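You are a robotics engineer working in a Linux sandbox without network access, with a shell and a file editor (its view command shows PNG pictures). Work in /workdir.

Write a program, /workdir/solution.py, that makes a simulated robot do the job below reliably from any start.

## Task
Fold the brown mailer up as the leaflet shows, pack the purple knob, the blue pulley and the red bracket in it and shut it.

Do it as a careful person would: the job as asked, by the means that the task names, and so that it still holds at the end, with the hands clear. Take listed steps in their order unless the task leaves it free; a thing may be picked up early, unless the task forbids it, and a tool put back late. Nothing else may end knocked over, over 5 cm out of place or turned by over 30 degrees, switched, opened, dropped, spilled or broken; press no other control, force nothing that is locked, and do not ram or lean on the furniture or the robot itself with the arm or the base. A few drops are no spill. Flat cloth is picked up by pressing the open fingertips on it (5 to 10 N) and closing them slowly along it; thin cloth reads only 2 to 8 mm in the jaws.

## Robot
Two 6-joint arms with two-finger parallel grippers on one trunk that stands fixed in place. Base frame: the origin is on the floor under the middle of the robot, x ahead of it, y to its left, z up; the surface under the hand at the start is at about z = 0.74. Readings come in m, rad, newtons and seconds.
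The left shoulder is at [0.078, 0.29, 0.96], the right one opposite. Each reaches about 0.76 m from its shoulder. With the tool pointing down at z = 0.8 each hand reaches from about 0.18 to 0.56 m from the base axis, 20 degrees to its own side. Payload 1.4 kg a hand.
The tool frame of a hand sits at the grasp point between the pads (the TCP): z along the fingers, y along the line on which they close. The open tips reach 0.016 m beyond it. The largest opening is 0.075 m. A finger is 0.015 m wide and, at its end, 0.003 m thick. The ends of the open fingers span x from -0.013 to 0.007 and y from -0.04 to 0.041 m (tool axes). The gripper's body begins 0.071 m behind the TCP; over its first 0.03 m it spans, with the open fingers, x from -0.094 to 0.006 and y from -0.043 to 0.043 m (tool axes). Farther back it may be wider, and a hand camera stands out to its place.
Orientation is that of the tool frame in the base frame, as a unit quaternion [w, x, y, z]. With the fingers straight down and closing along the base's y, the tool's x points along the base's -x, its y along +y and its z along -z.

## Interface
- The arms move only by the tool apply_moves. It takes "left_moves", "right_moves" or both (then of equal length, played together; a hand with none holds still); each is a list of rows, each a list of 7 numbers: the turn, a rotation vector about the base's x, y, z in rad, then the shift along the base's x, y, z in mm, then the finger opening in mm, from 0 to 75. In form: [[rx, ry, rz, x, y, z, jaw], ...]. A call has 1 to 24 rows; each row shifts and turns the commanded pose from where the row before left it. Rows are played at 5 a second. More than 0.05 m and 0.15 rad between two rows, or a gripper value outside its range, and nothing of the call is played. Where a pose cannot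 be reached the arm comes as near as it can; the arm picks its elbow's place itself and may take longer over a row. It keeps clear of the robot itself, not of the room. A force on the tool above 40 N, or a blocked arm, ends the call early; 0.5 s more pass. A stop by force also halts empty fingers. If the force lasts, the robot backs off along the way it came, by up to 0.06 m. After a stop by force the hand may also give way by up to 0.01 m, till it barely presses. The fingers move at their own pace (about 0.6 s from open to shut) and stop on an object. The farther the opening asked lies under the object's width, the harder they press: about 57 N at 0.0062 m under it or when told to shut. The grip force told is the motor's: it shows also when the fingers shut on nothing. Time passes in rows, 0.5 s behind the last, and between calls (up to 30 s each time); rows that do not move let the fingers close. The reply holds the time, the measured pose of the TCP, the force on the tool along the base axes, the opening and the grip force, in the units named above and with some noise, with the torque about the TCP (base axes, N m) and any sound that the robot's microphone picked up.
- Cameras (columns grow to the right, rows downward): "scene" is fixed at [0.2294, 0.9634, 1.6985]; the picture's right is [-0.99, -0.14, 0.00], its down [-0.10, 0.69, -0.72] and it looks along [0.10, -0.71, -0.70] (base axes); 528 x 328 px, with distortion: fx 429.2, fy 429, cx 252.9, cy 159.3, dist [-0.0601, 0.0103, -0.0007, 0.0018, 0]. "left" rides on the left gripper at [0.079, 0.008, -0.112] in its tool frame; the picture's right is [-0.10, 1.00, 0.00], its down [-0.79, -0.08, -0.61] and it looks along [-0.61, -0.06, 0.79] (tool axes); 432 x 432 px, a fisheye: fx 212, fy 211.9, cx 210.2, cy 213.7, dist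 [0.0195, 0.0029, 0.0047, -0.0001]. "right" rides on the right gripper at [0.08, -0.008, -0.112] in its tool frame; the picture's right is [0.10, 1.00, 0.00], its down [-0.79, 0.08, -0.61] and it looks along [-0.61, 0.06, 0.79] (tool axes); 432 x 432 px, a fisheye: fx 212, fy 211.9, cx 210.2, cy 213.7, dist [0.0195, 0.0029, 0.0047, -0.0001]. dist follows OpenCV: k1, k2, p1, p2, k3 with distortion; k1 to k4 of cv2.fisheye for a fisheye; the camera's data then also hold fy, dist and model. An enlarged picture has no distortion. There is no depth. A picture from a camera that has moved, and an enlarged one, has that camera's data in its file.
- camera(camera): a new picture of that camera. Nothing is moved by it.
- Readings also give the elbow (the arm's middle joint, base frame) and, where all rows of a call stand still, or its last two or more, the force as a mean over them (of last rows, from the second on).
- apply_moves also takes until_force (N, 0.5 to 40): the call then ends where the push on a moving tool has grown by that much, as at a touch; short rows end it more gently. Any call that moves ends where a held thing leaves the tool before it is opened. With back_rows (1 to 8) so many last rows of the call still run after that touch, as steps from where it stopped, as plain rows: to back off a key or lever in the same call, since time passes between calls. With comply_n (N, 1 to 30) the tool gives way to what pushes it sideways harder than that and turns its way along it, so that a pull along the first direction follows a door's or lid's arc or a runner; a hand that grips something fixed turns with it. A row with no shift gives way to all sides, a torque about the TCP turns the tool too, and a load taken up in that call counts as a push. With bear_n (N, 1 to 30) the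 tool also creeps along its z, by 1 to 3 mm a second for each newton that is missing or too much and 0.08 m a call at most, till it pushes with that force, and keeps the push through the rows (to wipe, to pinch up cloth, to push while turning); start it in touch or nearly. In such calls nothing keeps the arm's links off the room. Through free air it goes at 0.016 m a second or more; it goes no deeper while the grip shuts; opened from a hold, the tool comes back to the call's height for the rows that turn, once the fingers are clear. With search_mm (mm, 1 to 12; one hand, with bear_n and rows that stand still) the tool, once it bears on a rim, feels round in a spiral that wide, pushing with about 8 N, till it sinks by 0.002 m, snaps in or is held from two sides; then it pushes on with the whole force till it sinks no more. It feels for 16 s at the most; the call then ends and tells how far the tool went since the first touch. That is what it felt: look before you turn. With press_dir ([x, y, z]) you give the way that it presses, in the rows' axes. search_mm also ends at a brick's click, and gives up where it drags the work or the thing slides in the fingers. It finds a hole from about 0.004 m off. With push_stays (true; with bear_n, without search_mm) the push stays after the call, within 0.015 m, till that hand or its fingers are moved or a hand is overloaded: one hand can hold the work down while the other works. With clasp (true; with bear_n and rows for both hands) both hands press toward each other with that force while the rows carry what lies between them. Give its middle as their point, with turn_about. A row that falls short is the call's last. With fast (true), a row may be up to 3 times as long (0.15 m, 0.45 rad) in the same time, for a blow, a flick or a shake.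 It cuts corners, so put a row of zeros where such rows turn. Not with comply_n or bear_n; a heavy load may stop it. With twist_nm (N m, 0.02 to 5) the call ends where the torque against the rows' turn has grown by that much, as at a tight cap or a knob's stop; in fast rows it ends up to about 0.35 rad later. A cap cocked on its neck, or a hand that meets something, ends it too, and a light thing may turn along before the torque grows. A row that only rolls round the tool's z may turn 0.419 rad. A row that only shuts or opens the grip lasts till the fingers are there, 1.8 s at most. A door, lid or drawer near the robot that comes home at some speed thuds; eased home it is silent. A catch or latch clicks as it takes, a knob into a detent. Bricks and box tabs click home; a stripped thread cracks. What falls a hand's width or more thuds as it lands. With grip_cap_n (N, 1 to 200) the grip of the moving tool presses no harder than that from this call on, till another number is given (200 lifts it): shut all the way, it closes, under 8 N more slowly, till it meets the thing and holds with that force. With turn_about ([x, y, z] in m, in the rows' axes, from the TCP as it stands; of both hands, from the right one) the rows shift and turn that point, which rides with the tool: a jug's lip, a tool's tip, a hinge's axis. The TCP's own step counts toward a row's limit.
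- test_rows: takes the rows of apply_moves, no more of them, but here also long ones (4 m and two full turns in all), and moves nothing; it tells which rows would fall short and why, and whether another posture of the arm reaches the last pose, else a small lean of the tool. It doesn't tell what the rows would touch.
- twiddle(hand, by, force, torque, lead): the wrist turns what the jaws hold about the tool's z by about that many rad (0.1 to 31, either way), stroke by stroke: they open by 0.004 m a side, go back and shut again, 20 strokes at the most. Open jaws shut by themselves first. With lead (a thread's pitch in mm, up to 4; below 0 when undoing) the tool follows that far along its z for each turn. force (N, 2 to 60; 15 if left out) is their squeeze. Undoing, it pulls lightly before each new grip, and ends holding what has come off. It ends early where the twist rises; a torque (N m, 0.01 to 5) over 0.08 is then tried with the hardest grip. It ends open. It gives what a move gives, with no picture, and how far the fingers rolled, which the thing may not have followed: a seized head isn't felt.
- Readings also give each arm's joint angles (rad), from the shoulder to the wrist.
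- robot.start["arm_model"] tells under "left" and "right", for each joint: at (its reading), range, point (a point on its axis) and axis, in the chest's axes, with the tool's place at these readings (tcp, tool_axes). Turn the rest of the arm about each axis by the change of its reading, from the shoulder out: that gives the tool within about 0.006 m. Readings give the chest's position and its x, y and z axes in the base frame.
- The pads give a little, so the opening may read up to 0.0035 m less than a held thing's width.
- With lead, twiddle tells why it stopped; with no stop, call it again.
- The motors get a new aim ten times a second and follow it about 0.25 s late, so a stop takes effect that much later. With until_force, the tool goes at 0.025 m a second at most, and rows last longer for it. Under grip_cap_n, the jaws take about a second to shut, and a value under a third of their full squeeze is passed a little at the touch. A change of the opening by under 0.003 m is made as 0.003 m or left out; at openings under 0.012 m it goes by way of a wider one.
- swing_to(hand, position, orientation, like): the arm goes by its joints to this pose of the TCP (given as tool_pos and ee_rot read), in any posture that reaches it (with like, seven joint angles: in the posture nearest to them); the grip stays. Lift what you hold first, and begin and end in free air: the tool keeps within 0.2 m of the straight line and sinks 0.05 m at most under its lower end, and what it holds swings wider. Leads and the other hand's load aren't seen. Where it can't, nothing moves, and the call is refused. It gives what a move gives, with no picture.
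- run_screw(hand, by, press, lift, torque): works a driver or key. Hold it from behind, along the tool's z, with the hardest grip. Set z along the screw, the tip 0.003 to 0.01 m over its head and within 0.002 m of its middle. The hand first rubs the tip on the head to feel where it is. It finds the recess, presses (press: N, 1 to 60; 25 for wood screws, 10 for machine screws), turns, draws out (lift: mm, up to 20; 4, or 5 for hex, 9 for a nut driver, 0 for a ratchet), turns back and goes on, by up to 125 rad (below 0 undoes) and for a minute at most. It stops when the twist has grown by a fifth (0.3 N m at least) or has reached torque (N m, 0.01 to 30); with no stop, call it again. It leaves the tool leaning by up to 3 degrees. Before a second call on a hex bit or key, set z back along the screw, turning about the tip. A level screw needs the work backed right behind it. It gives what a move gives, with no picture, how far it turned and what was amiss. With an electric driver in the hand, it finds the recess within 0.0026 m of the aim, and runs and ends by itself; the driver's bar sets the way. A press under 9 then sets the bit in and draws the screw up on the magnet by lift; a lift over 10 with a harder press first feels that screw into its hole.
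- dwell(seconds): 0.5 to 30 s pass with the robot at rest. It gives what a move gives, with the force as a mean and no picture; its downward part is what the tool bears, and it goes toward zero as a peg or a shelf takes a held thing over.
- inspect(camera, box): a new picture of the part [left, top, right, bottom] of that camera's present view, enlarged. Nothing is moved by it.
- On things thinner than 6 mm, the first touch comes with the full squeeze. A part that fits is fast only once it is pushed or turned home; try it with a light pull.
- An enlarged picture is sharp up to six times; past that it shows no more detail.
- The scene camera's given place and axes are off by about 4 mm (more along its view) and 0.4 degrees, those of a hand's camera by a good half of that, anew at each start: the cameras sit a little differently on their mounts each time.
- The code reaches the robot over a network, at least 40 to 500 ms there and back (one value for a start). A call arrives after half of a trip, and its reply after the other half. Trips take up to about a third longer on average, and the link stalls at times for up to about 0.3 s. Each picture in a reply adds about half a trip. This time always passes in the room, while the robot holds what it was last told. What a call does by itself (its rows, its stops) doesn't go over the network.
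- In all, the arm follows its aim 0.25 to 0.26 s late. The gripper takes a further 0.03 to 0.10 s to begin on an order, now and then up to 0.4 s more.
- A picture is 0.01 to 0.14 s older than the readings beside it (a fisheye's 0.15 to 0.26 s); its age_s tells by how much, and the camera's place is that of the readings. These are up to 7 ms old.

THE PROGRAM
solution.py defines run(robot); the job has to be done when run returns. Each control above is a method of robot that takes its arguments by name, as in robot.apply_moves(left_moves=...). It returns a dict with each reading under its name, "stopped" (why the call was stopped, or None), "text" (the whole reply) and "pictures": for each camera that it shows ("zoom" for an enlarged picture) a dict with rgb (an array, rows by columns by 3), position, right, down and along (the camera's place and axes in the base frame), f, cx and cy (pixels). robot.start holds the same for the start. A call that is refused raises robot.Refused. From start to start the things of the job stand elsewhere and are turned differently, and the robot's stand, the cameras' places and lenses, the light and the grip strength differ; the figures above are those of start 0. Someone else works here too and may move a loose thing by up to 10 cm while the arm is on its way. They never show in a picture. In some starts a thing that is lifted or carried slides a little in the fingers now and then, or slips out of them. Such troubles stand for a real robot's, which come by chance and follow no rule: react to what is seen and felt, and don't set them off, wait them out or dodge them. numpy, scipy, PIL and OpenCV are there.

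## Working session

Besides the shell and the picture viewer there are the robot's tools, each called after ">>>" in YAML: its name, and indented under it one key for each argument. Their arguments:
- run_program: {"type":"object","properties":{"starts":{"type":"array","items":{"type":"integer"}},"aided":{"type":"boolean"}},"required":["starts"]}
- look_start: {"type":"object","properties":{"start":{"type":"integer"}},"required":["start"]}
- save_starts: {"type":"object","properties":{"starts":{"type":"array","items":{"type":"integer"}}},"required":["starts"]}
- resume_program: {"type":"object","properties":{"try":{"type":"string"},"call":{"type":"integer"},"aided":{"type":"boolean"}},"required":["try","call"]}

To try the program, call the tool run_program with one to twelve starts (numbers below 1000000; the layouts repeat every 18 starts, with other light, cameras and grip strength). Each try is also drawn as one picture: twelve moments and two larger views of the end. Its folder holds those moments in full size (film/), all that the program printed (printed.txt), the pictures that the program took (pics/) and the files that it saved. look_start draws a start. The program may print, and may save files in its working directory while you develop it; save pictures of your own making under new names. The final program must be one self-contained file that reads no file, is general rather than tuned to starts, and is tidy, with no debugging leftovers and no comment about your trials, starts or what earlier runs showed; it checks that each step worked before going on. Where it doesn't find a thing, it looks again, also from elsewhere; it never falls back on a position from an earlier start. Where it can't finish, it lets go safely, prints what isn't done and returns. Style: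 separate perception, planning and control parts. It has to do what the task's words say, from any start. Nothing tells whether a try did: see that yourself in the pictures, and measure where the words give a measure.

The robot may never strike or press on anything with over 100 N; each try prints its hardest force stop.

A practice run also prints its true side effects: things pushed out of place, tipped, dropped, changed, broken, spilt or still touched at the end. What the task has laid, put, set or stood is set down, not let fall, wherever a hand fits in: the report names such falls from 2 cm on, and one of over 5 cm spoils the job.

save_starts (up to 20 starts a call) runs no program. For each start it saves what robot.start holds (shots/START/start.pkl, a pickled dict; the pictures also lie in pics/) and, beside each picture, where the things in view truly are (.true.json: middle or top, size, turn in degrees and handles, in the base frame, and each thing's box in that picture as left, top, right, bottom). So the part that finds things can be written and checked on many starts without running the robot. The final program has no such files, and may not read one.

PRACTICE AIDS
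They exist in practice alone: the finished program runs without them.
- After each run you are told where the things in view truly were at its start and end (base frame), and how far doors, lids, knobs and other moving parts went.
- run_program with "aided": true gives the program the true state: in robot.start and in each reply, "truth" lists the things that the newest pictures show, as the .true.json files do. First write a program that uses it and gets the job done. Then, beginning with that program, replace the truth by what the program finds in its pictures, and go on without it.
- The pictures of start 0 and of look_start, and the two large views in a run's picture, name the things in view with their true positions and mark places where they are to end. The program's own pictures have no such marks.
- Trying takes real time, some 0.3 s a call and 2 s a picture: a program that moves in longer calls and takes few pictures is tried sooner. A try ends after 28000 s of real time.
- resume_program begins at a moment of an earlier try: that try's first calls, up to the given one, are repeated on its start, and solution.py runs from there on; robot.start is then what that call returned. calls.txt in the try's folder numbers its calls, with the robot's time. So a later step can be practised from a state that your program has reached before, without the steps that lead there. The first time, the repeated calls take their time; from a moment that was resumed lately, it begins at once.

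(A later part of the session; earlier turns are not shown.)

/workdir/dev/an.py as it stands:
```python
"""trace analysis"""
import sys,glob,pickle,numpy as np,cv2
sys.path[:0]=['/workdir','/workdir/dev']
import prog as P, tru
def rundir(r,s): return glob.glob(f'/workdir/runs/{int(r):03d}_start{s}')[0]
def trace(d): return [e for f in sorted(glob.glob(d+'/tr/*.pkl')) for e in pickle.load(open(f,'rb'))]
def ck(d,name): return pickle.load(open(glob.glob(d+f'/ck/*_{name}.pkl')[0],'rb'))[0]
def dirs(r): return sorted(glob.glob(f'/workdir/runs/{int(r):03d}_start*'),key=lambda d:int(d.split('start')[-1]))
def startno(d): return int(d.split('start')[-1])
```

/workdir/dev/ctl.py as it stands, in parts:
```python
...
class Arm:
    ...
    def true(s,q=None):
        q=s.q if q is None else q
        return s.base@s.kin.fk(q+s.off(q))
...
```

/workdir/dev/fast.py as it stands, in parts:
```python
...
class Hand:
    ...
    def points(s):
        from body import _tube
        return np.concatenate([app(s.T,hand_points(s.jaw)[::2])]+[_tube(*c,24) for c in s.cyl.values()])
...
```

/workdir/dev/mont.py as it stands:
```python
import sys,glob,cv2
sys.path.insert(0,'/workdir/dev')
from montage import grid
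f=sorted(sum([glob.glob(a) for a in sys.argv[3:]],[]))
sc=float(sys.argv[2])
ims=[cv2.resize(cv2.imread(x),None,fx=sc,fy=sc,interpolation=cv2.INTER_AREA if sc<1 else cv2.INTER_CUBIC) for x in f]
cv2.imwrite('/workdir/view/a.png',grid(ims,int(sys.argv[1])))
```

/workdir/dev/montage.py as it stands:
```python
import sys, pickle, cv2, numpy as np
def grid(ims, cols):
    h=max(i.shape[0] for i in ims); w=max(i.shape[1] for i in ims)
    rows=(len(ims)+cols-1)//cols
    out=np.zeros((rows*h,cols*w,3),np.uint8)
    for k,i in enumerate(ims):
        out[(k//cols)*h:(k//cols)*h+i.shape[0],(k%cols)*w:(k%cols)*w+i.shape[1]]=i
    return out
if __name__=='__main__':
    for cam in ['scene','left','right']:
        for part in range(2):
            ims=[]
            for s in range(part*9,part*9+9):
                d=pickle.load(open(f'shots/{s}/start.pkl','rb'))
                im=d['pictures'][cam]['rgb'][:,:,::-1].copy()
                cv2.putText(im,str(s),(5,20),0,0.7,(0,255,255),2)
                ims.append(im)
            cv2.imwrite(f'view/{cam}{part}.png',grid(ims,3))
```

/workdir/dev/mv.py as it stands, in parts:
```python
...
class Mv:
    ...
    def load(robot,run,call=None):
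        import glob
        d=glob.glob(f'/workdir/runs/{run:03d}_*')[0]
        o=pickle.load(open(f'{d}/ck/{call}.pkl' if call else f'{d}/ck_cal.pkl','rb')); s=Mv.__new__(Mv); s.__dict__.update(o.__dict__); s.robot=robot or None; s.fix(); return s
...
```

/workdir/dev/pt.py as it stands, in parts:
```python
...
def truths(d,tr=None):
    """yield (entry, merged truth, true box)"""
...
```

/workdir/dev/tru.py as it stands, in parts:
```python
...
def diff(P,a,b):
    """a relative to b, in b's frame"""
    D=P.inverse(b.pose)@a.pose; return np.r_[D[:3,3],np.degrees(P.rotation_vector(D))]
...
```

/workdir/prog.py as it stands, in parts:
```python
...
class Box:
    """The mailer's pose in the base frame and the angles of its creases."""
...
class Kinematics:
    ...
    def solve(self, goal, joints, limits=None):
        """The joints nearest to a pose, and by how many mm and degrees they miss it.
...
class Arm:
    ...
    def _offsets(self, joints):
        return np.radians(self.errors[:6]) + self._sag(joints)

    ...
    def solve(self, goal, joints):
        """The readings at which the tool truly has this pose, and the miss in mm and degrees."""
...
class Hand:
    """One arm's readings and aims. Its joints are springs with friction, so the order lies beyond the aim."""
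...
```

```bash
cd /workdir && for s in 10 5 9; do echo == $s; python3 dev/pt.py 65 $s $([ $s = 10 ] && echo 340 435 || ([ $s = 5 ] && echo 316 400 || echo 304 400)) L,w,wR | grep -v "bend_in:.*|" | cut -c1-150 | sed 's/ T([^)]*)//'; done
```

```text
== 10
340 488s pack:1918 d[10,0,0,0,0,0] F90 B90 L1 w0 wR4 o90 oR90 t80 tR81 i99 iR98 fe90 feR90 be90 beR90 |R e-1,-1,-3 r0 w45.5
   # 340 STEP packing the parts True
340 488s packing the parts d[10,0,0,0,0,0] L1 w0 wR4
342 491s bend_flaps:2002 d[10,0,0,0,0,0] L1 w0 wR4 |L e-1,1,-2 r1 w63.8 |R e0,-1,-3 r0 w45.5
344 491s LOOK bend_flaps:2002 d[11,-1,0,0,0,0] L1 w0 wR4 fit 397 0.87
348 500s hold_lid:1940 d[11,-1,0,0,0,0] L1 w0 wR4 |R e-3,-1,-3 r1 w48.7
350 502s hold_lid:1941 d[5,-4,0,0,0,3] L2 w0 wR-0/4 |R e-2,-4,-7 r1 w2.0
351 502s LOOK bend_flaps:2005 d[8,-2,0,0,0,0] L2 w0 wR-0/4 fit 212 0.88
355 511s bend_tuck:1961 d[8,-2,0,0,0,0] L2 w0 wR0/4 |L e-2,0,-3 r1 w49.0 |R e-2,-3,-7 r1 w2.0
357 514s bend_tuck:1962 d[10,-2,0,0,0,1] L3 T128 w0 wR1 |L e6,0,5 r2 w38.0 |R e-4,0,-6 r2 w2.0
360 523s bend_tuck:1965 d[10,-1,0,0,0,1] L3 T76 w0 wR1 |L e-1,0,0 r0 w49.9 |R e-2,-1,-7 r1 w2.0
363 529s LOOK bend_in:1989 d[8,-4,0,0,0,0] L2 w0 wR1 fit 226 0.88
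367 536s bend_wing:1977 d[8,-4,0,0,0,0] L2 w0 wR1 |L e-1,0,-1 r0 w58.9 |R e-2,-2,-7 r1 w2.0
369 541s bend_wing:1978 d[7,-4,0,0,0,0] L2 w161 wR1 |L e0,2,0 r0 w18.3 |R e-2,-2,-7 r1 w2.0
372 550s bend_wing:1982 d[8,-3,0,0,0,-1] L1 w84/94 wR1/4 |L e1,-2,0 r0 w60.0 |R e-1,-2,-7 r1 w2.0
377 556s LOOK bend_in:1989 d[10,-2,0,0,0,0] L1 w84/94 wR1 fit 241 0.88
380 559s LOOK bend_in:1992 d[10,-3,0,0,0,0] L1 w84/95 wR1 fit 212 0.83
384 566s take_front_wall:1798 d[10,-3,0,0,0,0] L2 w84/95 wR1 |L e-4,2,-2 r1 w40.0 |R e-1,-2,-7 r1 w2.0
386 569s take_front_wall:1799 d[8,-4,0,0,0,0] L2 w84/95 wR1 |L e-2,3,-3 r1 w2.3 |R e-1,-2,-7 r1 w2.0
388 571s bend_flaps:2011 d[8,-3,0,0,0,0] L1 w84/95 wR2 |L e-2,3,-3 r1 w2.3 |R e1,0,-2 r0 w50.2
392 578s bend_flaps:2012 d[8,-3,0,0,0,0] L2 w84/95 wR2 |L e-2,3,-3 r1 w2.3 |R e-1,0,-2 r0 w50.2
393 578s LOOK bend_flaps:2012 d[12,0,0,0,0,0] L2 w84/95 wR2 fit 125 0.83
397 586s bend_wing:1977 d[12,0,0,0,0,-1] L1 w84/95 wR2 |L e-2,3,-3 r1 w2.3 |R e-2,-1,-4 r0 w59.2
399 590s bend_wing:1978 d[12,0,0,0,0,0] L2 w84/95 wR158 |L e-3,3,-4 r1 w2.3 |R e4,-5,0 r1 w18.6
402 599s bend_wing:1982 d[12,0,0,0,0,0] L-1/3 w84/95 wR87/94 |L e-3,3,-4 r1 w2.3 |R e-1,-3,-2 r1 w60.3
407 605s LOOK bend_in:1989 d[12,-1,0,0,0,0] L-2 w84/95 wR87/94 fit 168 0.91
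410 608s LOOK bend_in:1992 d[11,-3,0,0,0,0] L-2 w84/95 wR87/94 fit 142 0.83
414 614s bend_flaps:2014 d[11,-3,0,0,0,0] L-1 w84/95 wR87/94 |L e1,0,1 r0 w36.2
   # 414 STEP bending the lid's flaps True
414 614s bending the lid's flaps d[11,-3,0,0,0,0] L-1 w84/95 wR87/94
416 616s shut:2018 d[11,-3,0,0,0,0] L-1 w84/95 wR87/94 |L e-2,-1,0 r0 w36.2 |R e-1,-2,-3 r0 w60.3
418 616s LOOK shut:2018 d[9,-3,0,0,0,0] L-1 w84/94 wR87/93 fit 395 0.83
420 620s shut:2030 d[9,-3,0,0,0,0] L-1 w84/94 wR87/93 |L e-2,0,0 r0 w33.1 |R e1,-3,-3 r1 w0.0
422 622s shut:2032 d[9,-3,0,0,0,0] L9/-1 T138 w84/94 wR87/93 |L e-11,2,-5 r2 w24.9
424 626s shut:2033 d[12,-2,0,0,0,0] L81/72 T126/140 w89/94 wR89/93 |L e-6,3,-4 r1 w33.6
426 628s shut:2036 d[5,-1,0,0,0,0] L76/72 T100 w89/94 wR89/93 |L e5,4,-3 r1 w62.3
428 630s shut:2037 d[3,-1,0,0,0,0] L91 T89/92 w89/94 wR89/93 |L e1,5,-3 r2 w62.1
431 644s shut:2039 d[3,-1,0,0,0,0] L91 w89/94 wR89/93 |L e2,1,1 r1 w62.3
433 646s shut:2040 d[3,-1,0,0,0,0] L91 w89/94 wR89/93 |L e-1,2,-1 r0 w62.3 |R e0,-1,-3 r0 w0.0
435 646s LOOK shut:2040 d[9,-3,0,0,0,0] L91/87 w89/94 wR89/93 fit 439 0.85
   # 435 STEP shutting the lid True
435 646s shutting the lid d[9,-3,0,0,0,0] L91/87 w89/94 wR89/93
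== 5
316 496s pack:1918 d[2,-4,0,0,0,-1] F90 B89 L-0 w0 wR2 o90 oR90 t80 tR81 i99 iR98 fe90 feR90 be90 beR90 |R e0,2,0 r0 w35.9
   # 316 STEP packing the parts True
316 496s packing the parts d[2,-4,0,0,0,-1] L-0 w0 wR2
318 499s bend_flaps:2002 d[2,-4,0,0,0,-1] L-0 w0 wR2 |L e0,0,-1 r0 w63.6 |R e0,0,-3 r0 w35.9
320 499s LOOK bend_flaps:2002 d[4,-4,0,0,0,-1] L-0 w0 wR2 fit 457 0.91
324 509s hold_lid:1940 d[4,-4,0,0,0,-1] L-0 w0 wR2 |R e-3,1,-3 r1 w51.1
326 511s hold_lid:1941 d[0,-6,0,0,0,2] L2/-1 w0 wR0 |R e-3,0,-5 r1 w1.9
327 511s LOOK bend_flaps:2005 d[3,-5,0,0,0,0] L2 w0 wR0 fit 203 0.90
331 521s bend_tuck:1961 d[3,-5,0,0,0,0] L2 w0 wR1 |L e-1,-4,0 r0 w51.4 |R e-3,0,-5 r1 w1.9
333 525s bend_tuck:1962 d[6,-3,0,0,0,2] L4 T122/126 w0 wR2 |L e7,1,6 r2 w38.5 |R e-4,3,-4 r2 w2.2
336 534s bend_tuck:1965 d[7,-3,0,0,0,1] L3 T73/76 w0 wR2 |L e-2,3,-1 r1 w50.3 |R e-1,1,-5 r1 w2.2
339 540s LOOK bend_in:1989 d[2,-5,0,0,0,0] L3 w0 wR2 fit 230 0.89
343 548s bend_wing:1977 d[2,-5,0,0,0,0] L3 w0 wR2 |L e-3,0,-1 r0 w59.2 |R e-1,1,-5 r1 w1.9
345 553s bend_wing:1978 d[2,-5,1,0,0,-1] L2 w164/160 wR2 |L e2,3,0 r3 w16.3 |R e-1,2,-5 r1 w1.9
348 562s bend_wing:1982 d[2,-4,0,0,0,-1] L2 w97 wR2 |L e-1,0,2 r0 w59.6 |R e-1,1,-5 r1 w1.9
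353 570s LOOK bend_in:1989 d[2,-5,0,0,0,0] L2 w97/94 wR2 fit 246 0.91
356 573s LOOK bend_in:1992 d[2,-7,0,0,0,-1] L2 w97/106 wR2 fit 248 0.92
360 581s take_front_wall:1798 d[2,-7,0,0,0,-1] L2 w97/106 wR2 |L e1,-3,1 r0 w39.6 |R e-1,1,-5 r1 w1.9
362 584s take_front_wall:1799 d[2,-7,0,0,0,-1] L2 w97/106 wR2 |L e0,-2,-1 r0 w2.2 |R e0,1,-5 r1 w1.9
364 586s bend_flaps:2011 d[2,-7,0,0,0,-1] L1/5 w97/106 wR2 |L e0,-2,-1 r0 w2.2 |R e-3,2,-2 r0 w50.0
368 594s bend_flaps:2012 d[2,-7,0,0,0,-1] L1/5 w97/106 wR2 |L e0,-1,-1 r0 w2.2 |R e-2,2,-2 r0 w50.0
369 594s LOOK bend_flaps:2012 d[4,-3,0,0,0,-1] L1 w97/106 wR2 fit 161 0.99
373 602s bend_wing:1977 d[4,-3,0,0,0,-1] L1 w97/106 wR2 |L e0,-1,-1 r0 w2.2 |R e-3,1,-3 r1 w58.8
375 606s bend_wing:1978 d[5,1,0,0,0,1] L5 w97/106 wR18/160 |L e-1,0,-1 r1 w2.6 |R e3,-5,3 r2 w17.8
378 616s bend_wing:1982 d[5,1,0,0,0,1] L1 w97/106 wR33/94 |L e-1,0,-1 r1 w2.2 |R e0,1,2 r0 w60.3
383 623s LOOK bend_in:1989 d[4,-3,0,0,0,-1] L2 w97/106 wR33/94 fit 147 0.89
386 626s LOOK bend_in:1992 d[3,-7,0,0,0,-1] L1 w97/106 wR33 fit 126 0.86
392 637s bend_wing:1977 d[3,-7,0,0,0,-1] L1 w97/106 wR33 |L e0,1,0 r1 w2.2 |R e-3,4,-8 r1 w60.3
394 642s bend_wing:1978 d[5,-1,0,0,0,1] L6/3 w97/106 wR18/160 |L e1,4,-1 r3 w2.6 |R e2,-6,3 r2 w16.6
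397 651s bend_wing:1982 d[5,-1,0,0,0,1] L1 w97/106 wR33/94 |L e0,4,0 r3 w2.6 |R e2,1,-1 r0 w60.3
== 9
304 521s pack:1918 d[0,10,0,0,0,0] F90 B90 L1 w5 wR0 o90 oR90 t81 tR81 i98 iR98 fe90 feR90 be90 beR90 |R e2,-3,0 r0 w45.4
   # 304 STEP packing the parts True
304 521s packing the parts d[0,10,0,0,0,0] L1 w5 wR0
306 524s bend_flaps:2002 d[0,10,0,0,0,0] L1 w5 wR0 |L e2,-1,-1 r0 w64.1 |R e3,-2,-3 r0 w45.4
308 524s LOOK bend_flaps:2002 d[1,11,0,0,0,0] L1 w5 wR0 fit 437 0.90
312 535s hold_lid:1940 d[1,11,0,0,0,0] L1 w5 wR0 |L e-1,-1,-4 r0 w49.3
314 538s hold_lid:1941 d[-3,13,0,0,0,-3] L3 w-0/7 wR0 |L e-1,1,-6 r1 w2.2
315 538s LOOK bend_flaps:2005 d[1,15,0,0,0,0] L3 w-0/6 wR0 fit 211 0.92
319 548s bend_tuck:1961 d[1,15,0,0,0,0] L2 w0/6 wR0 |L e-1,1,-6 r1 w2.2 |R e0,0,0 r0 w48.6
321 552s bend_tuck:1962 d[-1,15,0,0,0,-2] L4 T23/126 w2/6 wR0 |L e-7,0,-5 r2 w2.2 |R e38,0,13 r8 w37.4
324 562s bend_tuck:1965 d[-8,11,0,0,0,-2] L1 T9/76 w2/6 wR0 |L e-8,-3,-6 r2 w2.2 |R e2,-3,-1 r0 w50.4
327 569s LOOK bend_in:1989 d[2,13,1,0,0,0] L1 w2/6 wR0 fit 168 0.96
331 579s bend_tuck:1961 d[2,13,0,0,0,0] L1 w2/6 wR0 |L e-7,-2,-6 r2 w2.2 |R e0,1,0 r0 w50.4
333 583s bend_tuck:1962 d[7,14,1,0,0,-1] L3 T129 w2/6 wR0 |L e-5,-2,-5 r2 w2.2 |R e14,-1,7 r3 w38.5
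336 593s bend_tuck:1965 d[8,14,0,0,0,-1] L3 T76 w2/6 wR0 |L e-4,-1,-6 r1 w2.2 |R e0,-3,-2 r0 w50.0
339 599s LOOK bend_in:1989 d[2,14,0,0,0,0] L2 w2 wR0 fit 229 0.93
343 608s bend_wing:1977 d[2,14,0,0,0,0] L2 w2 wR0 |L e-3,-1,-6 r1 w2.2 |R e-2,-3,-2 r0 w59.0
345 613s bend_wing:1978 d[3,18,0,0,0,1] L2 w2 wR8/160 |L e-4,1,-6 r1 w2.2 |R e10,-6,9 r1 w18.4
348 623s bend_wing:1982 d[3,18,1,0,0,1] L2 w2 wR18/94 |L e-3,2,-6 r1 w2.2 |R e2,1,1 r1 w60.1
353 631s LOOK bend_in:1989 d[2,13,0,0,0,-1] L2 w2 wR18/24 fit 185 0.93
356 635s LOOK bend_in:1992 d[0,11,0,0,0,0] L2 w2 wR18 fit 223 0.91
362 647s bend_wing:1977 d[1,11,0,0,0,0] L2 w2 wR18 |L e-3,2,-6 r1 w2.2 |R e-5,-3,-3 r1 w60.1
364 652s bend_wing:1978 d[1,11,0,0,0,0] L2 w2 wR161 |L e-3,1,-6 r1 w2.2 |R e2,-2,1 r1 w18.4
367 662s bend_wing:1982 d[2,10,0,0,0,0] L2 w2 wR78/94 |L e-2,2,-6 r1 w2.2 |R e3,-1,-2 r0 w60.1
372 670s LOOK bend_in:1989 d[2,14,0,0,0,-1] L2 w2 wR78/94 fit 225 0.95
375 674s LOOK bend_in:1992 d[1,10,0,0,0,0] L2 w2 wR78/94 fit 241 0.92
379 682s take_front_wall:1798 d[1,10,0,0,0,-1] L2 w2 wR78/94 |L e-2,2,-6 r2 w2.2 |R e0,-1,1 r0 w40.3
381 685s take_front_wall:1799 d[1,10,0,0,0,-1] L2 w2 wR78/94 |L e-2,2,-6 r2 w2.2 |R e2,-1,1 r0 w2.5
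383 689s bend_flaps:2011 d[1,10,0,0,0,-1] L1 w4 wR78/94 |L e2,0,1 r1 w50.0 |R e2,-1,1 r0 w2.5
387 697s bend_flaps:2012 d[1,10,0,0,0,0] L2 w4 wR78/94 |L e1,0,0 r0 w50.0 |R e2,-1,1 r0 w2.5
388 697s LOOK bend_flaps:2012 d[-1,10,0,0,0,0] L2 w4 wR78/94 fit 191 0.89
392 705s bend_wing:1977 d[-1,10,0,0,0,0] L1 w4 wR78/94 |L e-2,-1,-2 r0 w59.0 |R e2,-1,1 r0 w2.5
394 711s bend_wing:1978 d[3,5,0,0,0,-3] L6/3 w19/160 wR78/94 |L e5,7,3 r2 w16.6 |R e3,-2,1 r2 w2.5
397 720s bend_wing:1982 d[2,6,0,0,0,-3] L1 w34/94 wR78/94 |L e-2,0,2 r0 w60.1 |R e3,-2,1 r2 w2.5
```

```bash
cd /workdir && python3 dev/pt.py 65 9 505 560 L,T,w,wR | grep -v "bend_in:.*|" | cut -c1-170 ; echo; python3 dev/pt.py 65 13 56 138 | cut -c1-190
```

```text
506 922s bend_wing:1977 T(384,34,-10) d[-2,9,0,0,0,0] F90 B91 L1 T76/72 w33/38 wR78/84 o90 oR90 t81 tR81 i98 iR98 fe90 feR90 be90 beR90 |L e-5,-2,-1 r1 w59.8 |R e5,-3,-1 
508 926s bend_wing:1978 T(385,36,-9) d[-1,10,0,0,0,1] L2 T76/72 w160 wR78/84 |L e2,5,2 r1 w18.4 |R e6,-3,-1 r2 w2.2
511 936s bend_wing:1982 T(384,36,-9) d[-2,11,0,0,0,1] L-1/2 T76/72 w83/94 wR78/84 |L e-1,0,2 r1 w60.1 |R e6,-3,-1 r2 w2.2
516 944s LOOK bend_in:1989 T(385,36,-9) d[-2,9,0,0,0,0] L-1 T76/72 w83/93 wR78/84 fit 203 0.87
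519 948s LOOK bend_in:1992 T(385,36,-9) d[-2,9,0,0,0,0] L-2 T76/72 w83 wR78/83 fit 148 0.80
523 955s bend_flaps:2014 T(384,36,-9) d[-2,9,0,0,0,0] L-1 T76/72 w83 wR78/83 |R e0,-4,-3 r1 w36.4
   # 523 STEP bending the lid's flaps True
523 955s bending the lid's flaps T(384,36,-9) d[-2,9,0,0,0,0] L-1 T76/72 w83 wR78/83
525 958s shut:2018 T(384,36,-9) d[-2,9,0,0,0,0] L-1 T76/72 w83 wR78/83 |L e-1,1,0 r0 w60.1 |R e2,2,0 r1 w36.4
527 958s LOOK shut:2018 T(384,36,-9) d[-2,11,0,0,0,0] L-1 T76 w83 wR78/83 fit 466 0.89
529 963s shut:2030 T(384,36,-9) d[-2,11,0,0,0,0] L-1 T76 w83 wR78/83 |L e-3,0,0 r2 w0.0 |R e2,-1,-4 r2 w33.1
531 966s shut:2032 T(386,33,-9) d[0,9,0,0,0,0] L11/-2 T151/140 w83 wR78/83 |R e4,8,5 r3 w24.8
533 971s shut:2033 T(372,42,-8) d[-15,15,0,0,0,1] L46/72 T148/140 w88/81 wR88/83 tR88/81 iR91/98 |R e16,3,21 r5 w33.5
535 973s shut:2036 T(370,44,-9) d[-18,16,0,0,0,0] L28/72 T118/100 w88/81 wR88/83 |R e38,5,19 r9 w62.6
537 976s shut:2037 T(368,45,-9) d[-20,18,0,0,0,0] L43/91 T134/92 w88/81 wR88/83 |R e41,6,19 r11 w62.6
   # 540 apply_moves stop stopped in row 6 (right hand): the held thing left the tool; the commanded pose is now the measured one heard None 
542 991s shut:2039 T(324,41,-9) d[-63,7,0,0,0,0] L22/91 T117/92 w88/81 wR88/83 |R e3,-2,1 r1 w61.9
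544 994s shut:2040 T(326,4,-14) d[-55,-30,0,0,0,-5] L22/91 T87/92 w88/81 wR88/83 |L e0,-1,-2 r0 w0.0 |R e4,3,2 r1 w61.6
548 996s LOOK shut:2040 T(326,4,-14) d[-3,10,0,0,0,0] L22 T87 w88/81 wR88/82 tR88/81 iR91/98 fit 371 0.87
   # 548 SETBACK Setback('the lid does not stay shut')
550 1000s withdraw:1372 T(325,4,-14) d[-3,10,0,0,0,0] L22 T87 w88/81 wR88/82 |L e0,1,0 r0 w30.2 |R e2,0,3 r1 w73.4
552 1002s recover:2116 T(326,4,-14) d[-3,10,0,0,0,0] L22 T87 w88/81 wR88/82 |L e-2,-2,3 r0 w30.2 |R e-1,-1,1 r1 w73.4
554 1002s LOOK recover:2116 T(326,4,-14) d[-3,12,0,0,0,0] L22 T87 w88/81 wR88/81 tR88/81 iR91/98 fit 419 0.89
556 1006s shut:2018 T(326,4,-14) d[-3,12,0,0,0,0] L22 T87 w88/81 wR88/81 |L e0,-1,1 r0 w30.2 |R e-2,-1,0 r0 w73.4
558 1006s LOOK shut:2018 T(326,4,-14) d[-3,12,0,0,0,0] L22 T87 w88/81 wR88/80 tR88/81 iR91/98 fit 394 0.90
560 1011s shut:2030 T(325,4,-14) d[-3,12,0,0,0,0] L22 T87 w88/81 wR88/80 |L e-1,0,-1 r3 w0.0 |R e1,-2,-1 r0 w31.7

57 73s grip:1868 T(369,-2,-7) d[-4,4,0,0,0,0] |R e-2,-1,-1 r0 w36.6
59 82s put_aside:1896 T(369,-2,-7) d[-4,4,0,0,0,0] |R e0,0,-1 r0 w36.6
61 86s set_down:1876 T(369,-2,-7) d[-4,4,0,0,0,0] |R e-4,1,0 r1 w36.6
63 89s set_down:1880 T(369,-2,-7) d[-4,4,0,0,0,0] |R e-1,0,1 r0 w45.6
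66 92s pick:1852 T(369,-2,-7) d[-4,4,0,0,0,0] |R e-2,1,-3 r0 w63.5
69 97s grip:1868 T(369,-2,-7) d[-4,4,0,0,0,0] |R e-4,1,-2 r0 w36.6
71 103s put_aside:1896 T(369,-2,-7) d[-4,4,0,0,0,0] |R e-1,1,-1 r0 w36.6
73 105s set_down:1876 T(369,-2,-7) d[-4,4,0,0,0,0] |R e-4,1,-2 r1 w36.6
75 109s set_down:1880 T(369,-2,-7) d[-4,4,0,0,0,0] |R e-2,1,-1 r0 w45.6
   # 76 STEP making room True
76 109s making room T(369,-2,-7) d[-4,4,0,0,0,0]
78 113s pry_wing:1507 T(369,-2,-7) d[-4,4,0,0,0,0] |L e1,0,1 r0 w0.0 |R e3,2,5 r1 w45.6
80 113s LOOK pry_wing:1509 T(369,-2,-7) d[-4,4,0,0,0,0] fit 196 0.97
82 118s pry_wing:1518 T(369,-2,-7) d[-4,4,0,0,0,0] |L e-7,4,-6 r2 w0.0 |R e-2,0,0 r0 w45.6
84 122s pry_wing:1523 T(370,-2,-7) d[-4,4,0,0,0,0] wR20/17 |L e-8,4,-6 r2 w0.0 |R e-3,-1,-5 r0 w45.6
88 130s pry_wing:1526 T(369,-2,-7) d[-4,4,0,0,0,0] wR35 |R e-3,1,-2 r0 w2.2
92 137s bring_to_place:1541 T(369,-2,-7) d[-4,4,0,0,0,0] |L e-7,2,-2 r1 w0.0 |R e-3,1,-2 r0 w2.2
94 142s bring_to_place:1544 T(368,-3,-7) d[-5,3,1,-1,0,-1] B85 L6 wR13/10 |R e4,-3,-3 r1 w2.2
97 153s bring_to_place:1546 T(369,-2,-7) d[-4,4,0,0,0,0] B50 wR21 |R e-1,-2,-6 r1 w2.2
99 156s bring_to_place:1547 T(373,2,-8) d[-1,9,1,0,-1,-1] L3 |L e2,-1,1 r0 w0.0 |R e0,-2,-3 r1 w2.2
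101 158s bring_to_place:1551 T(394,11,-2) d[-1,11,2,0,-1,-2] |L e0,0,0 r0 w0.0 |R e-2,1,-3 r1 w2.2
102 158s LOOK bring_to_place:1553 T(393,11,-2) d[-3,5,2,0,0,0] fit 136 0.94
104 163s crease_back:1566 T(394,11,-2) d[-3,5,0,0,0,0] B55/49 L-1/6 |L e-5,3,-3 r1 w0.0 |R e-3,1,-5 r1 w2.2
106 166s crease_back:1567 T(394,11,-2) d[-3,5,0,0,0,0] B90/94 L4 wR6 |R e4,-2,-2 r1 w2.2
108 170s crease_back:1568 T(394,11,-2) d[-3,5,0,0,0,0] |L e1,0,2 r1 w0.0 |R e5,-3,-3 r1 w2.2
110 172s crease_back:1572 T(390,14,-3) d[-7,8,0,0,0,0] B134 L-1/6 wR1 |L e-1,-1,-1 r0 w0.0 |R e-1,0,-2 r1 w2.2
112 175s crease_back:1580 T(390,14,-2) d[-7,7,0,0,0,0] |L e-2,1,-1 r1 w0.0 |R e-2,0,-4 r0 w2.2
114 178s crease_back:1582 T(381,19,-1) d[-16,12,0,0,0,2] B137 be-3/0 beR-3/0 |L e-3,3,-6 r1 w0.0 |R e-4,3,-1 r1 w2.2
116 180s crease_back:1582 T(380,18,-0) d[-18,11,0,0,0,2] be-7/0 beR-7/0 |L e-6,4,-6 r1 w0.0 |R e-3,3,0 r1 w2.2
118 182s crease_back:1582 T(379,18,-0) d[-18,11,0,0,0,2] B142 be-12/0 beR-12/0 |L e-6,4,-5 r2 w0.0 |R e-3,3,1 r1 w2.2
   # 120 apply_moves stop stopped in row 3 (right hand): the force on the tool passed its limit at 40 N (the readings are from after the stop); the commanded pose is now the measured one hea
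120 184s crease_back:1582 T(376,21,1) d[-21,13,0,0,0,3] L5 wR-4/0 be-18/0 beR-18/0 |L e0,0,0 r0 w0.0 |R e0,0,0 r0 w2.2
   # 120 SETBACK Setback('stopped in row 3 (right hand): the force on the tool passed its limit at 40 N (the readings are from after the stop); the commanded pose is now the measured one')
122 187s withdraw:1372 T(375,21,1) d[-23,14,0,0,0,4] |L e-9,3,-4 r2 w30.1
124 189s withdraw:1372 T(352,-1,-12) d[-45,-9,0,0,0,-9] B114/143 wR12/0 be-6/0 beR-6/0 |R e0,-3,-4 r2 w30.1
126 193s recover:2116 T(310,11,11) d[-87,1,0,0,0,13] B83/143 L1/6 |L e-11,2,-7 r3 w30.1 |R e1,-2,-6 r2 w30.1
130 195s LOOK recover:2116 T(310,11,11) d[-87,1,0,0,0,13] B83/143 wR12/0 be-6/0 beR-6/0 fit 76 0.24
132 202s pinch_raised_wing:1534 T(310,11,10) d[-87,1,0,0,0,13] |R e-3,-4,-10 r2 w0.0
   # 132 SETBACK Setback('the right hand missed the wing: it closed to 0.0 mm')
134 205s withdraw:1372 T(310,11,10) d[-87,1,0,0,0,13] |L e-1,-1,2 r0 w41.8 |R e1,0,1 r15 w30.4
136 208s recover:2116 T(310,11,11) d[-87,1,0,0,0,13] |L e0,1,-3 r1 w41.8 |R e-1,0,-2 r1 w30.4
138 208s LOOK recover:2116 T(310,11,11) d[-87,1,0,0,0,13] B83/143 wR12/0 be-6/0 beR-6/0 fit 83 0.26
   # 138 STEP folding the back wall False
138 208s folding the back wall T(310,11,11) d[-87,1,0,0,0,13]
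```

```bash
cd /workdir && cat > dev/forces.py <<'EOF'
"""largest force readings per tag: forces.py RUN [threshold]"""
import sys,glob,numpy as np
sys.path.insert(0,'/workdir/dev')
import an
T=float(sys.argv[2]) if len(sys.argv)>2 else 24; W={}
for d in sorted(glob.glob(f'/workdir/runs/{int(sys.argv[1]):03d}_*')):
    s=d.split('start')[-1]
    for e in an.trace(d):
        if e['kind']=='move':
            for n,h in e['hands'].items():
                if h['force'] is not None and np.linalg.norm(h['force'])>T:
                    k=(e['tag'],'holder' if h['hold'] else 'free'); W.setdefault(k,{}); W[k][s+n[0]]=max(W[k].get(s+n[0],0),np.linalg.norm(h['force']))
for k,v in sorted(W.items(),key=lambda t:int(t[0][0].split(':')[1])): print(*k,*[f'{a}:{b:.0f}' for a,b in v.items()])
EOF
python3 dev/forces.py 65 22; python3 - <<'EOF'
import sys; sys.path.insert(0,'/workdir/dev')
import an,pt,tru,numpy as np; P=an.P
for s in (13,0,12,17,9,10,1,2,5,6):
    o=[]
    for e,m,tb in pt.truths(an.rundir(65,s)):
        if e['kind']=='move' and e['tag']=='crease_back:1582':
            h=[v for v in e['hands'].values() if v['hold']][0]; g=[v for v in e['hands'].values() if not v['hold']][0]
            o.append(f"B{tb['back']:.0f} du{tru.diff(P,tb,P.Box(*e['box']))[0]:.0f} W{np.round(h['force']).astype(int).tolist()}")
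        if e['kind']=='look' and e['tag'].startswith('crease_back') : o.append(f"| rest B{tb['back']:.0f}")
        if e['kind']=='move' and e['tag']=='fold_front:1616': o.append(f"| {tb['back']:.0f}"); break
    print(s,*o)
EOF
```

```text
crease_back:1566 free 17r:23 9r:22
crease_back:1567 free 17r:22 9r:23
roll:1722 free 17r:25
roll:1725 free 17r:25
13 B137 du-16 W[-3, 0, 2] B139 du-18 W[-3, 0, 0] B142 du-18 W[-5, 2, 0] B143 du-21 W[0, -1, 3]
0 B137 du-15 W[-4, 1, 2] B140 du-15 W[-4, 3, 6] B143 du-15 W[-6, 2, 3] B146 du-15 W[-7, 2, 6] | rest B88 | 84
12 B138 du-3 W[-4, 3, 5] B141 du-3 W[-4, 4, 5] B144 du-3 W[-4, 3, 5] B147 du-3 W[-8, 4, 4] | rest B89 | 85
17 B138 du-17 W[-2, 1, 3] B140 du-17 W[-5, 2, 6] B144 du-17 W[-5, 3, 4] B147 du-17 W[-5, 3, 4] | rest B90 | 86
9 B136 du-17 W[-5, 1, 5] B138 du-18 W[-4, 2, 4] B141 du-18 W[-6, 4, 4] B143 du-17 W[-8, 4, 5] | rest B88 | 84
10 B137 du-1 W[-2, 0, 5] B140 du-2 W[-3, 0, 4] B144 du-2 W[-5, 0, 3] B147 du-2 W[-4, -1, 4] | rest B89 | 86
1 B138 du-14 W[-1, -1, 3] B140 du-14 W[-2, -2, 4] B144 du-14 W[-4, -2, 0] B147 du-14 W[-7, -1, 6] | rest B89 | 83
2 B138 du-4 W[-3, 0, 2] B140 du-5 W[-4, -4, 5] B143 du-5 W[-6, -4, 4] B146 du-5 W[-6, -3, 6] | rest B88 | 84
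5 B138 du-6 W[-3, 0, 3] B140 du-7 W[-4, -2, 3] B143 du-8 W[-5, -1, 4] B146 du-8 W[-6, -1, 5] | rest B88 | 84
6 B137 du-16 W[-4, -1, 3] B140 du-17 W[-5, -4, 4] B143 du-17 W[-5, -4, 4] B146 du-17 W[-8, -5, 6] | rest B89 | 84
```

```bash
cd /workdir && python3 - <<'EOF'
import pickle,numpy as np
np.set_printoptions(precision=2,suppress=True,linewidth=150)
for c in (116,118,120):
    n,kw,r=pickle.load(open(f'/workdir/runs/065_start13/rec/{c:04d}.pkl','rb'))
    print(c,n); print(np.hstack([np.array(kw['left_moves']),np.array(kw['right_moves'])])[:3])
    print({k:v for k,v in r.items() if k not in('truth','text') and 'chest' not in k})
EOF
ls runs/065_start13 runs/065_start13/film; grep -n -i "force\|hit\|touch" runs/065_start13/calls.txt | head
```

```text
116 apply_moves
[[  0.04   0.07  -0.   -23.49   9.12 -11.26   0.    -0.02  -0.09  -0.01  -1.23  -2.16  -7.62   0.  ]
 [  0.     0.    -0.     0.34   0.34  -0.46   0.     0.    -0.    -0.     1.26   0.17   1.08   0.  ]
 [  0.     0.    -0.     0.27   0.28  -0.37   0.     0.    -0.    -0.     1.01   0.14   0.87   0.  ]]
{'stopped': None, 't': 180.1, 'left_tool_pos': [0.4111, 0.0391, 0.787], 'left_ee_rot': [0.112, 0.489, 0.849, -0.167], 'left_wrist_force': [4.5, 1.1, 6.5], 'left_moment': [-0.08, -0.07, 0.01], 'left_grip_width': 0.0, 'left_grip_force': 42.2, 'left_joint angles': [0.559, 0.744, 0.0, 1.595, 0.557, 1.246, -0.445], 'left_elbow': [0.228, 0.1951, 1.1538], 'right_tool_pos': [0.3634, -0.1153, 0.792], 'right_ee_rot': [-0.536, 0.699, -0.457, -0.121], 'right_wrist_force': [-3.3, 0.4, 0.5], 'right_moment': [0.32, -0.12, 0.27], 'right_grip_width': 0.0022, 'right_grip_force': 54.9, 'right_joint angles': [0.276, 0.571, 0.0, 2.763, -1.133, 0.737, -1.267], 'right_elbow': [0.216, -0.2559, 1.182], "left joints allow a turn about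 the tool's z of": [1.571, -2.618], "right joints allow a turn about the tool's z of": [3.491, -0.698]}
118 apply_moves
[[  0.05   0.06  -0.   -21.81  10.63 -13.83   0.    -0.02  -0.09  -0.01  -1.51  -2.43  -7.77   0.  ]
 [ -0.    -0.    -0.     0.73   0.09   0.29   0.     0.    -0.    -0.     1.26   0.19   0.99   0.  ]
 [ -0.    -0.    -0.     0.58   0.08   0.23   0.     0.    -0.    -0.     1.     0.15   0.8    0.  ]]
{'stopped': None, 't': 182.5, 'left_tool_pos': [0.4084, 0.039, 0.7844], 'left_ee_rot': [0.108, 0.49, 0.849, -0.168], 'left_wrist_force': [8.1, -1.9, 10.5], 'left_moment': [0.01, 0.01, 0.06], 'left_grip_width': 0.0, 'left_grip_force': 42.3, 'left_joint angles': [0.562, 0.747, 0.0, 1.602, 0.553, 1.244, -0.445], 'left_elbow': [0.2291, 0.194, 1.1539], 'right_tool_pos': [0.3598, -0.1152, 0.7843], 'right_ee_rot': [-0.552, 0.704, -0.436, -0.094], 'right_wrist_force': [-4.9, 2.0, 0.3], 'right_moment': [0.32, -0.1, 0.31], 'right_grip_width': 0.0022, 'right_grip_force': 55.1, 'right_joint angles': [0.29, 0.688, 0.0, 2.794, -1.34, 0.759, -1.285], 'right_elbow': [0.24, -0.2459, 1.1641], "left joints allow a turn about the tool's z of": [1.571, -2.618], "right joints allow a turn about the tool's z of": [3.491, -0.698]}
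120 apply_moves
[[ 0.03  0.02 -0.   -9.63  5.76 -9.9   0.   -0.03 -0.08 -0.01 -1.79 -2.73 -7.57  0.  ]
 [-0.   -0.   -0.    0.82  0.03  0.42  0.    0.   -0.   -0.    1.25  0.2   0.91  0.  ]
 [-0.   -0.   -0.    0.66  0.02  0.34  0.    0.   -0.   -0.    1.    0.16  0.73  0.  ]]
{'stopped': 'stopped in row 3 (right hand): the force on the tool passed its limit at 40 N (the readings are from after the stop); the commanded pose is now the measured one', 't': 184.1, 'left_tool_pos': [0.4145, 0.0383, 0.786], 'left_ee_rot': [0.124, 0.486, 0.849, -0.165], 'left_wrist_force': [-0.3, 0.4, 1.0], 'left_moment': [-0.01, -0.09, 0.02], 'left_grip_width': 0.0, 'left_grip_force': 42.3, 'left_joint angles': [0.559, 0.738, 0.0, 1.613, 0.52, 1.251, -0.438], 'left_elbow': [0.2281, 0.1952, 1.155], 'right_tool_pos': [0.3546, -0.1123, 0.7809], 'right_ee_rot': [-0.552, 0.735, -0.387, -0.076], 'right_wrist_force': [0.0, -1.1, 2.9], 'right_moment': [0.1, 0.23, -0.02], 'right_grip_width': 0.0022, 'right_grip_force': 55.0, 'right_joint angles': [0.295, 0.71, 0.0, 2.796, -1.335, 0.737, -1.421], 'right_elbow': [0.244, -0.2442, 1.16], "left joints allow a turn about the tool's z of": [1.571, -2.618], "right joints allow a turn about the tool's z of": [3.665, -0.524], 'stops so far': '1, the hardest at 40 N', 'stopped in row 3 (right hand)': 'the force on the tool passed its limit at 40 N (the readings are from after the stop); the commanded pose is now the measured one'}
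runs/065_start13:
calls.txt
ck
film
film.png
pics
printed.txt
rec
solution.py
tr

runs/065_start13/film:
00_0s.png
01_12s.png
02_24s.png
03_43s.png
04_56s.png
05_73s.png
06_89s.png
07_109s.png
08_128s.png
09_158s.png
10_180s.png
11_209s.png
```

```bash
cd /workdir && python3 - <<'EOF'
import sys,pickle; sys.path.insert(0,'/workdir/dev')
import an,pt,tru,numpy as np; P=an.P
np.set_printoptions(precision=1,suppress=True,linewidth=150)
st=pickle.load(open('/workdir/shots/13/start.pkl','rb'))
print(np.degrees(st['arm_model']['right']['range']).T)
for s in (13,0,12,17,9,10,1,2,5,6):
    o=[]; mx=(0,)
    for e in an.trace(an.rundir(65,s)):
        if e['kind']=='move':
            for n,h in e['hands'].items():
                if h['joints'][2]>mx[0]: mx=(h['joints'][2],e['tag'],n)
            if e['tag']=='crease_back:1582': h=[(n,v) for n,v in e['hands'].items() if v['hold']][0]; last=(h[0],np.degrees(h[1]['joints']),e['box'][0][:2,3])
    ck=pickle.load(open(sorted(__import__('glob').glob(f'/workdir/runs/065_start{s}/ck/*'))[0],'rb'))[0]
    print(s,last,f'max {np.degrees(mx[0]):.0f}',mx[1:],ck.bench.hands[last[0]=='right'].arm.errors[:9])
EOF
```

```text
[[-148.  -88.    0.    2.  -88.    2. -118.]
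 [ 173.  118.    0.  175.   88.  178.  118.]]
13 ('right', array([ 16.9,  41. , 160.3, -76.9,  42.2, -81.2]), array([396.8,   6.3])) max 169 ('withdraw:1372', 'right') [  0.   -0.    0.1  -6.9   1.4  -2.7 -22.3  -3.3   0.5]
0 ('left', array([ 16.7,  38.5, 166.3, -86.2,  42.3, -87.4]), array([388.6,   0.1])) max 166 ('crease_back:1582', 'left') [ 0.   0.   0.1 -0.4  0.1  4.3  4.6  7.8 -0.8]
12 ('left', array([ 28.3,  37.2, 161.1, -86. ,  54.5, -77.5]), array([396.7, -64.3])) max 168 ('fork_front:1632', 'right') [-0.  -0.   0.5  2.2 -1.1  1.2  7.9 -2.4 -4.2]
17 ('left', array([ 39.4,  39.8, 156.8, -85.9,  66. , -67.6]), array([ 398.9, -111.5])) max 163 ('fork_front:1632', 'right') [-0.  -0.2  0.3 -0.1 -0.8 -2.2 10.3 -8.5 -3.5]
9 ('left', array([ 12.4,  36.8, 167.5, -86. ,  38.7, -83.6]), array([400.3,  -3.7])) max 168 ('crease_back:1582', 'left') [  0.    0.    0.2   1.9   2.2  -1.2  11.5 -14.   -2.5]
10 ('right', array([ 40.5,  42.9, 152.4, -86.3,  66.9, -68.1]), array([395.8, 120.2])) max 164 ('fork_front:1632', 'left') [-0.  -0.1  0.5 -0.7 -0.9  0.2 -7.9  1.4 -5.1]
1 ('right', array([ 17.6,  37.7, 165.5, -85.5,  45.4, -87. ]), array([397.6,   3.3])) max 166 ('crease_back:1582', 'right') [ 0.  -0.1  0.2  0.3 -1.   4.8  9.6 -8.  -2.6]
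2 ('right', array([  9.7,  40.9, 165.9, -86.1,  40.4, -81.7]), array([395. , -30.7])) max 166 ('crease_back:1582', 'right') [-0.   0.   0.4 -2.1 -1.4 -3.6 -6.9 -6.5 -0.5]
5 ('right', array([  6.9,  43.2, 164.4, -85.9,  36.6, -91.3]), array([397.1, -27.9])) max 164 ('crease_back:1582', 'right') [ 0.  -0.1  0.2 -2.5 -0.4  5.1 -5.8 -3.5 -1.5]
6 ('right', array([ 36.8,  34.5, 161.9, -86.4,  63.2, -74.5]), array([396.5,  87. ])) max 162 ('crease_back:1582', 'right') [-0.  -0.2  0.4  4.1 -2.3  2.  21.2  3.5 -7.8]
```

```bash
cd /workdir && python3 dev/mont.py 2 1.2 runs/065_start13/film/10_180s.png runs/065_start13/film/11_209s.png && ls -la view/a.png
```

```text
-rw-r--r-- 1 agent agent 822619 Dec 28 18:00 view/a.png
```

View /workdir/view/a.png

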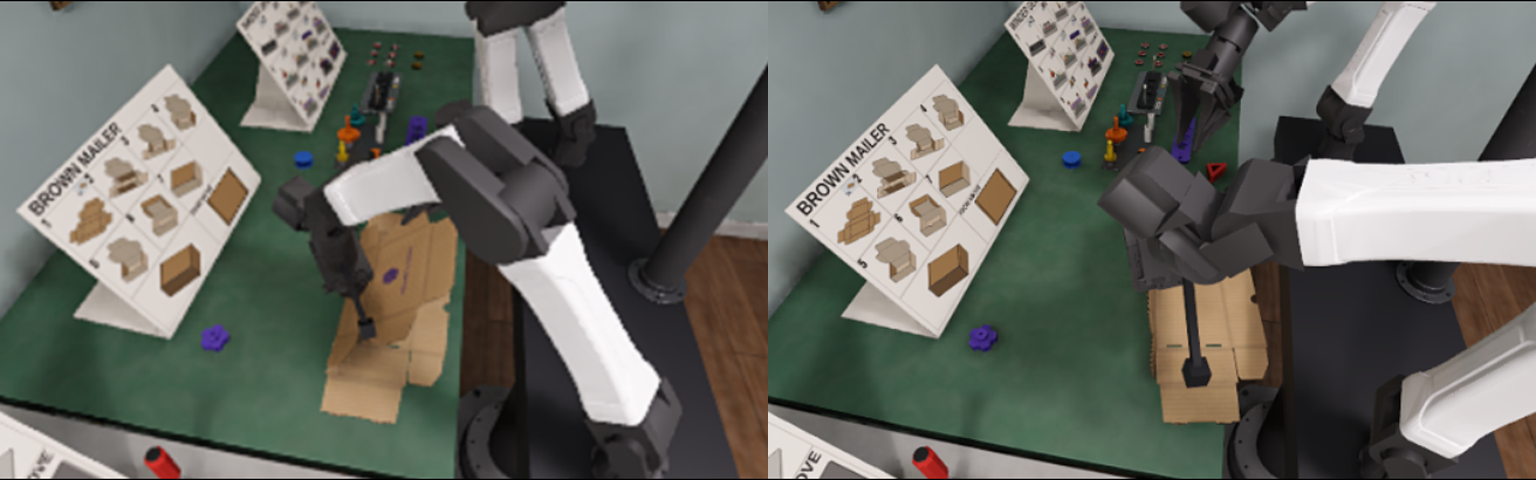

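```bash
cd /workdir && python3 - <<'EOF'
import sys,pickle,glob; sys.path.insert(0,'/workdir/dev')
import an,pt,tru,fast,numpy as np; P=an.P
np.set_printoptions(precision=1,suppress=True,linewidth=170)
for s in (13,0,5,9):
    for e in an.trace(an.rundir(65,s)):
        if e['kind']=='move' and e['tag'] in('crease_back:1582','crease_back:1580'):
            n,h=[(n,v) for n,v in e['hands'].items() if v['hold']][0]
            ck=pickle.load(open(sorted(glob.glob(f'/workdir/runs/065_start{s}/ck/*'))[0],'rb'))[0]; H=ck.bench.hands[n=='right']
            _,kw,r=pickle.load(open(f"/workdir/runs/065_start{s}/rec/{e['call']:04d}.pkl",'rb'))
            q=H.arm.solve(h['aim'],h['joints'])
            pts=fast.Hand(n,h['tool'],2).points(); low=pts[pts[:,2].argmin()]
            print(s,e['call'],np.degrees(h['joints']),'aim',np.degrees(q[0]),f'{q[2]:.1f}','low',low,'minx@<850',pts[pts[:,2]<860,0].min().round(),r[n+'_moment'])
EOF
```

```text
13 112 [ 14.8  26.8 155.  -52.4  42.2 -68.3] aim [ 14.5  26.  154.5 -51.1  41.5 -68.2] 0.0 low [ 362.6 -265.8  785.4] minx@<850 271.0 [0.39, -0.31, 0.09]
13 114 [ 15.3  27.9 155.9 -54.7  41.4 -71.3] aim [ 14.8  27.2 155.5 -53.2  41.8 -71.8] 0.0 low [ 365.1 -263.2  785.8] minx@<850 262.0 [0.33, -0.17, 0.21]
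13 116 [ 15.8  32.7 158.3 -65.   42.3 -72.4] aim [ 15.7  32.3 158.1 -64.   43.2 -72.7] 0.0 low [ 363.2 -263.2  781. ] minx@<850 241.0 [0.32, -0.12, 0.27]
13 118 [ 16.6  39.4 160.1 -76.9  43.6 -73.5] aim [ 16.5  38.6 160.  -75.3  44.6 -73.7] 0.0 low [ 361.2 -263.2  775.4] minx@<850 226.0 [0.32, -0.1, 0.31]
13 120 [ 16.9  41.  160.3 -76.9  42.2 -81.2] aim [ 16.9  41.  160.3 -76.9  42.2 -81.2] 0.0 low [ 368.8 -260.6  780.5] minx@<850 220.0 [0.1, 0.23, -0.02]
0 104 [ 15.   22.6 160.7 -59.1  40.1 -78. ] aim [ 14.8  22.7 160.1 -58.8  40.7 -77.3] 0.0 low [366.9 271.8 786.9] minx@<850 273.0 [-0.32, -0.2, -0.1]
0 106 [ 15.1  23.9 161.9 -61.6  39.5 -81.2] aim [ 15.1  24.2 161.1 -61.2  41.  -80.9] 0.0 low [368.8 271.4 787.3] minx@<850 260.0 [-0.29, -0.1, -0.13]
0 108 [ 15.7  30.  164.3 -73.7  40.6 -81.6] aim [ 15.9  30.4 163.8 -73.5  42.3 -81.6] 0.0 low [367.1 271.3 782.6] minx@<850 239.0 [-0.35, -0.03, -0.37]
0 110 [ 16.5  36.6 166.1 -84.8  42.2 -83. ] aim [ 16.7  37.6 165.5 -85.   43.5 -82.7] 0.4 low [365.4 271.9 779.6] minx@<850 220.0 [-0.28, -0.05, -0.28]
0 112 [ 16.7  38.5 166.3 -86.2  42.3 -87.4] aim [ 16.9  39.2 165.6 -85.   43.4 -87. ] 3.7 low [369.1 272.6 781.7] minx@<850 217.0 [-0.33, -0.05, -0.39]
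5 105 [  6.3  23.  157.5 -48.6  35.4 -85.5] aim [  5.7  21.8 157.1 -46.8  35.7 -85.6] 0.0 low [ 370.8 -298.9  783.1] minx@<850 276.0 [0.37, -0.23, 0.18]
5 107 [  6.4  23.8 158.6 -50.3  35.6 -89.1] aim [  5.9  23.1 158.1 -48.8  35.9 -89.3] 0.0 low [ 372.8 -300.4  784.8] minx@<850 266.0 [0.27, -0.15, 0.16]
5 109 [  6.5  29.2 161.3 -62.2  35.7 -89.4] aim [  6.3  28.4 161.2 -60.9  36.5 -89.6] 0.0 low [ 372.  -300.2  780. ] minx@<850 247.0 [0.31, -0.11, 0.29]
5 111 [  6.8  35.9 163.4 -74.8  36.3 -90.3] aim [  6.7  35.4 163.5 -73.8  37.2 -90.1] 0.0 low [ 370.6 -300.6  775.8] minx@<850 233.0 [0.31, -0.07, 0.38]
5 113 [  6.9  43.2 164.4 -85.9  36.6 -91.3] aim [  7.   42.8 164.6 -85.   37.6 -91.2] 0.5 low [ 370.  -301.   771.3] minx@<850 224.0 [0.28, -0.04, 0.37]
9 93 [ 11.1  21.  162.4 -59.6  37.5 -73.8] aim [ 11.   21.  161.8 -60.   37.5 -73.1] 0.0 low [365.4 270.1 786.9] minx@<850 276.0 [-0.34, -0.25, -0.1]
9 95 [ 11.1  22.7 163.4 -62.6  36.8 -77. ] aim [ 11.3  22.6 162.9 -62.6  37.8 -76.7] 0.0 low [369.  270.  787.3] minx@<850 266.0 [-0.31, -0.11, -0.19]
9 97 [ 11.6  29.4 166.  -75.6  37.5 -77.7] aim [ 12.1  29.4 165.7 -75.5  39.  -77.2] 0.0 low [368.2 269.8 782.8] minx@<850 245.0 [-0.3, -0.06, -0.27]
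9 99 [ 12.2  35.8 167.4 -86.   38.5 -79. ] aim [ 12.7  35.6 167.2 -85.   39.9 -79. ] 1.0 low [367.8 269.7 780. ] minx@<850 227.0 [-0.3, -0.06, -0.35]
9 101 [ 12.4  36.8 167.5 -86.   38.7 -83.6] aim [ 12.8  37.3 167.3 -85.   39.6 -83.5] 4.4 low [371.8 270.6 783.1] minx@<850 225.0 [-0.37, -0.05, -0.38]
```

```bash
cd /workdir && python3 - <<'EOF'
import sys,pickle,glob; sys.path.insert(0,'/workdir/dev')
import an,pt,tru,fast,numpy as np; P=an.P
np.set_printoptions(precision=1,suppress=True,linewidth=170)
for s in (13,0,12,17,9,10,1,2,5,6):
    ck=pickle.load(open(sorted(glob.glob(f'/workdir/runs/065_start{s}/ck/*'))[0],'rb'))[0]
    ext={}
    for e in an.trace(an.rundir(65,s)):
        if e['kind']=='move':
            for n,h in e['hands'].items():
                H=ck.bench.hands[n=='right']; q=np.degrees(h['joints']); true=q+np.degrees(H.arm._offsets(h['joints']))
                for sg in (1,-1):
                    if sg*true[3]>ext.get((n,sg),(0,))[0]: ext[(n,sg)]=(sg*true[3],q[3],e['tag'],np.degrees(H.arm.solve(h['aim'],h['joints'])[0][3]))
    print(s,*[f"{k[0][0]}: true {k[1]*v[0]:.1f} read {v[1]:.1f} aim {v[3]:.1f} {v[2]};" for k,v in ext.items() if v[0]>82])
EOF
```

```text
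13 r: true -85.4 read -79.3 aim -81.5 pinch_raised_wing:1534;
0 l: true 85.0 read 85.5 aim 85.0 fold_front:1616; l: true -85.8 read -86.2 aim -85.0 crease_back:1582;
12 l: true -83.5 read -86.5 aim -85.0 crease_back:1582;
17 l: true 84.6 read 84.6 aim 85.0 calibrate:1418; l: true -85.2 read -85.9 aim -85.0 crease_back:1582;
9 l: true 87.5 read 85.8 aim 85.0 shut:2039; l: true -83.4 read -86.0 aim -85.0 crease_back:1582;
10 l: true 86.4 read 86.0 aim 85.0 recover:2116; r: true -86.2 read -86.3 aim -85.0 crease_back:1582;
1 r: true 86.8 read 86.6 aim 85.0 fold_front:1616; r: true -84.4 read -85.5 aim -85.0 crease_back:1582;
2 r: true 83.0 read 85.2 aim 85.0 fold_front:1616; r: true -87.4 read -86.1 aim -85.0 crease_back:1582;
5 r: true -87.7 read -85.9 aim -85.0 crease_back:1582;
6
```

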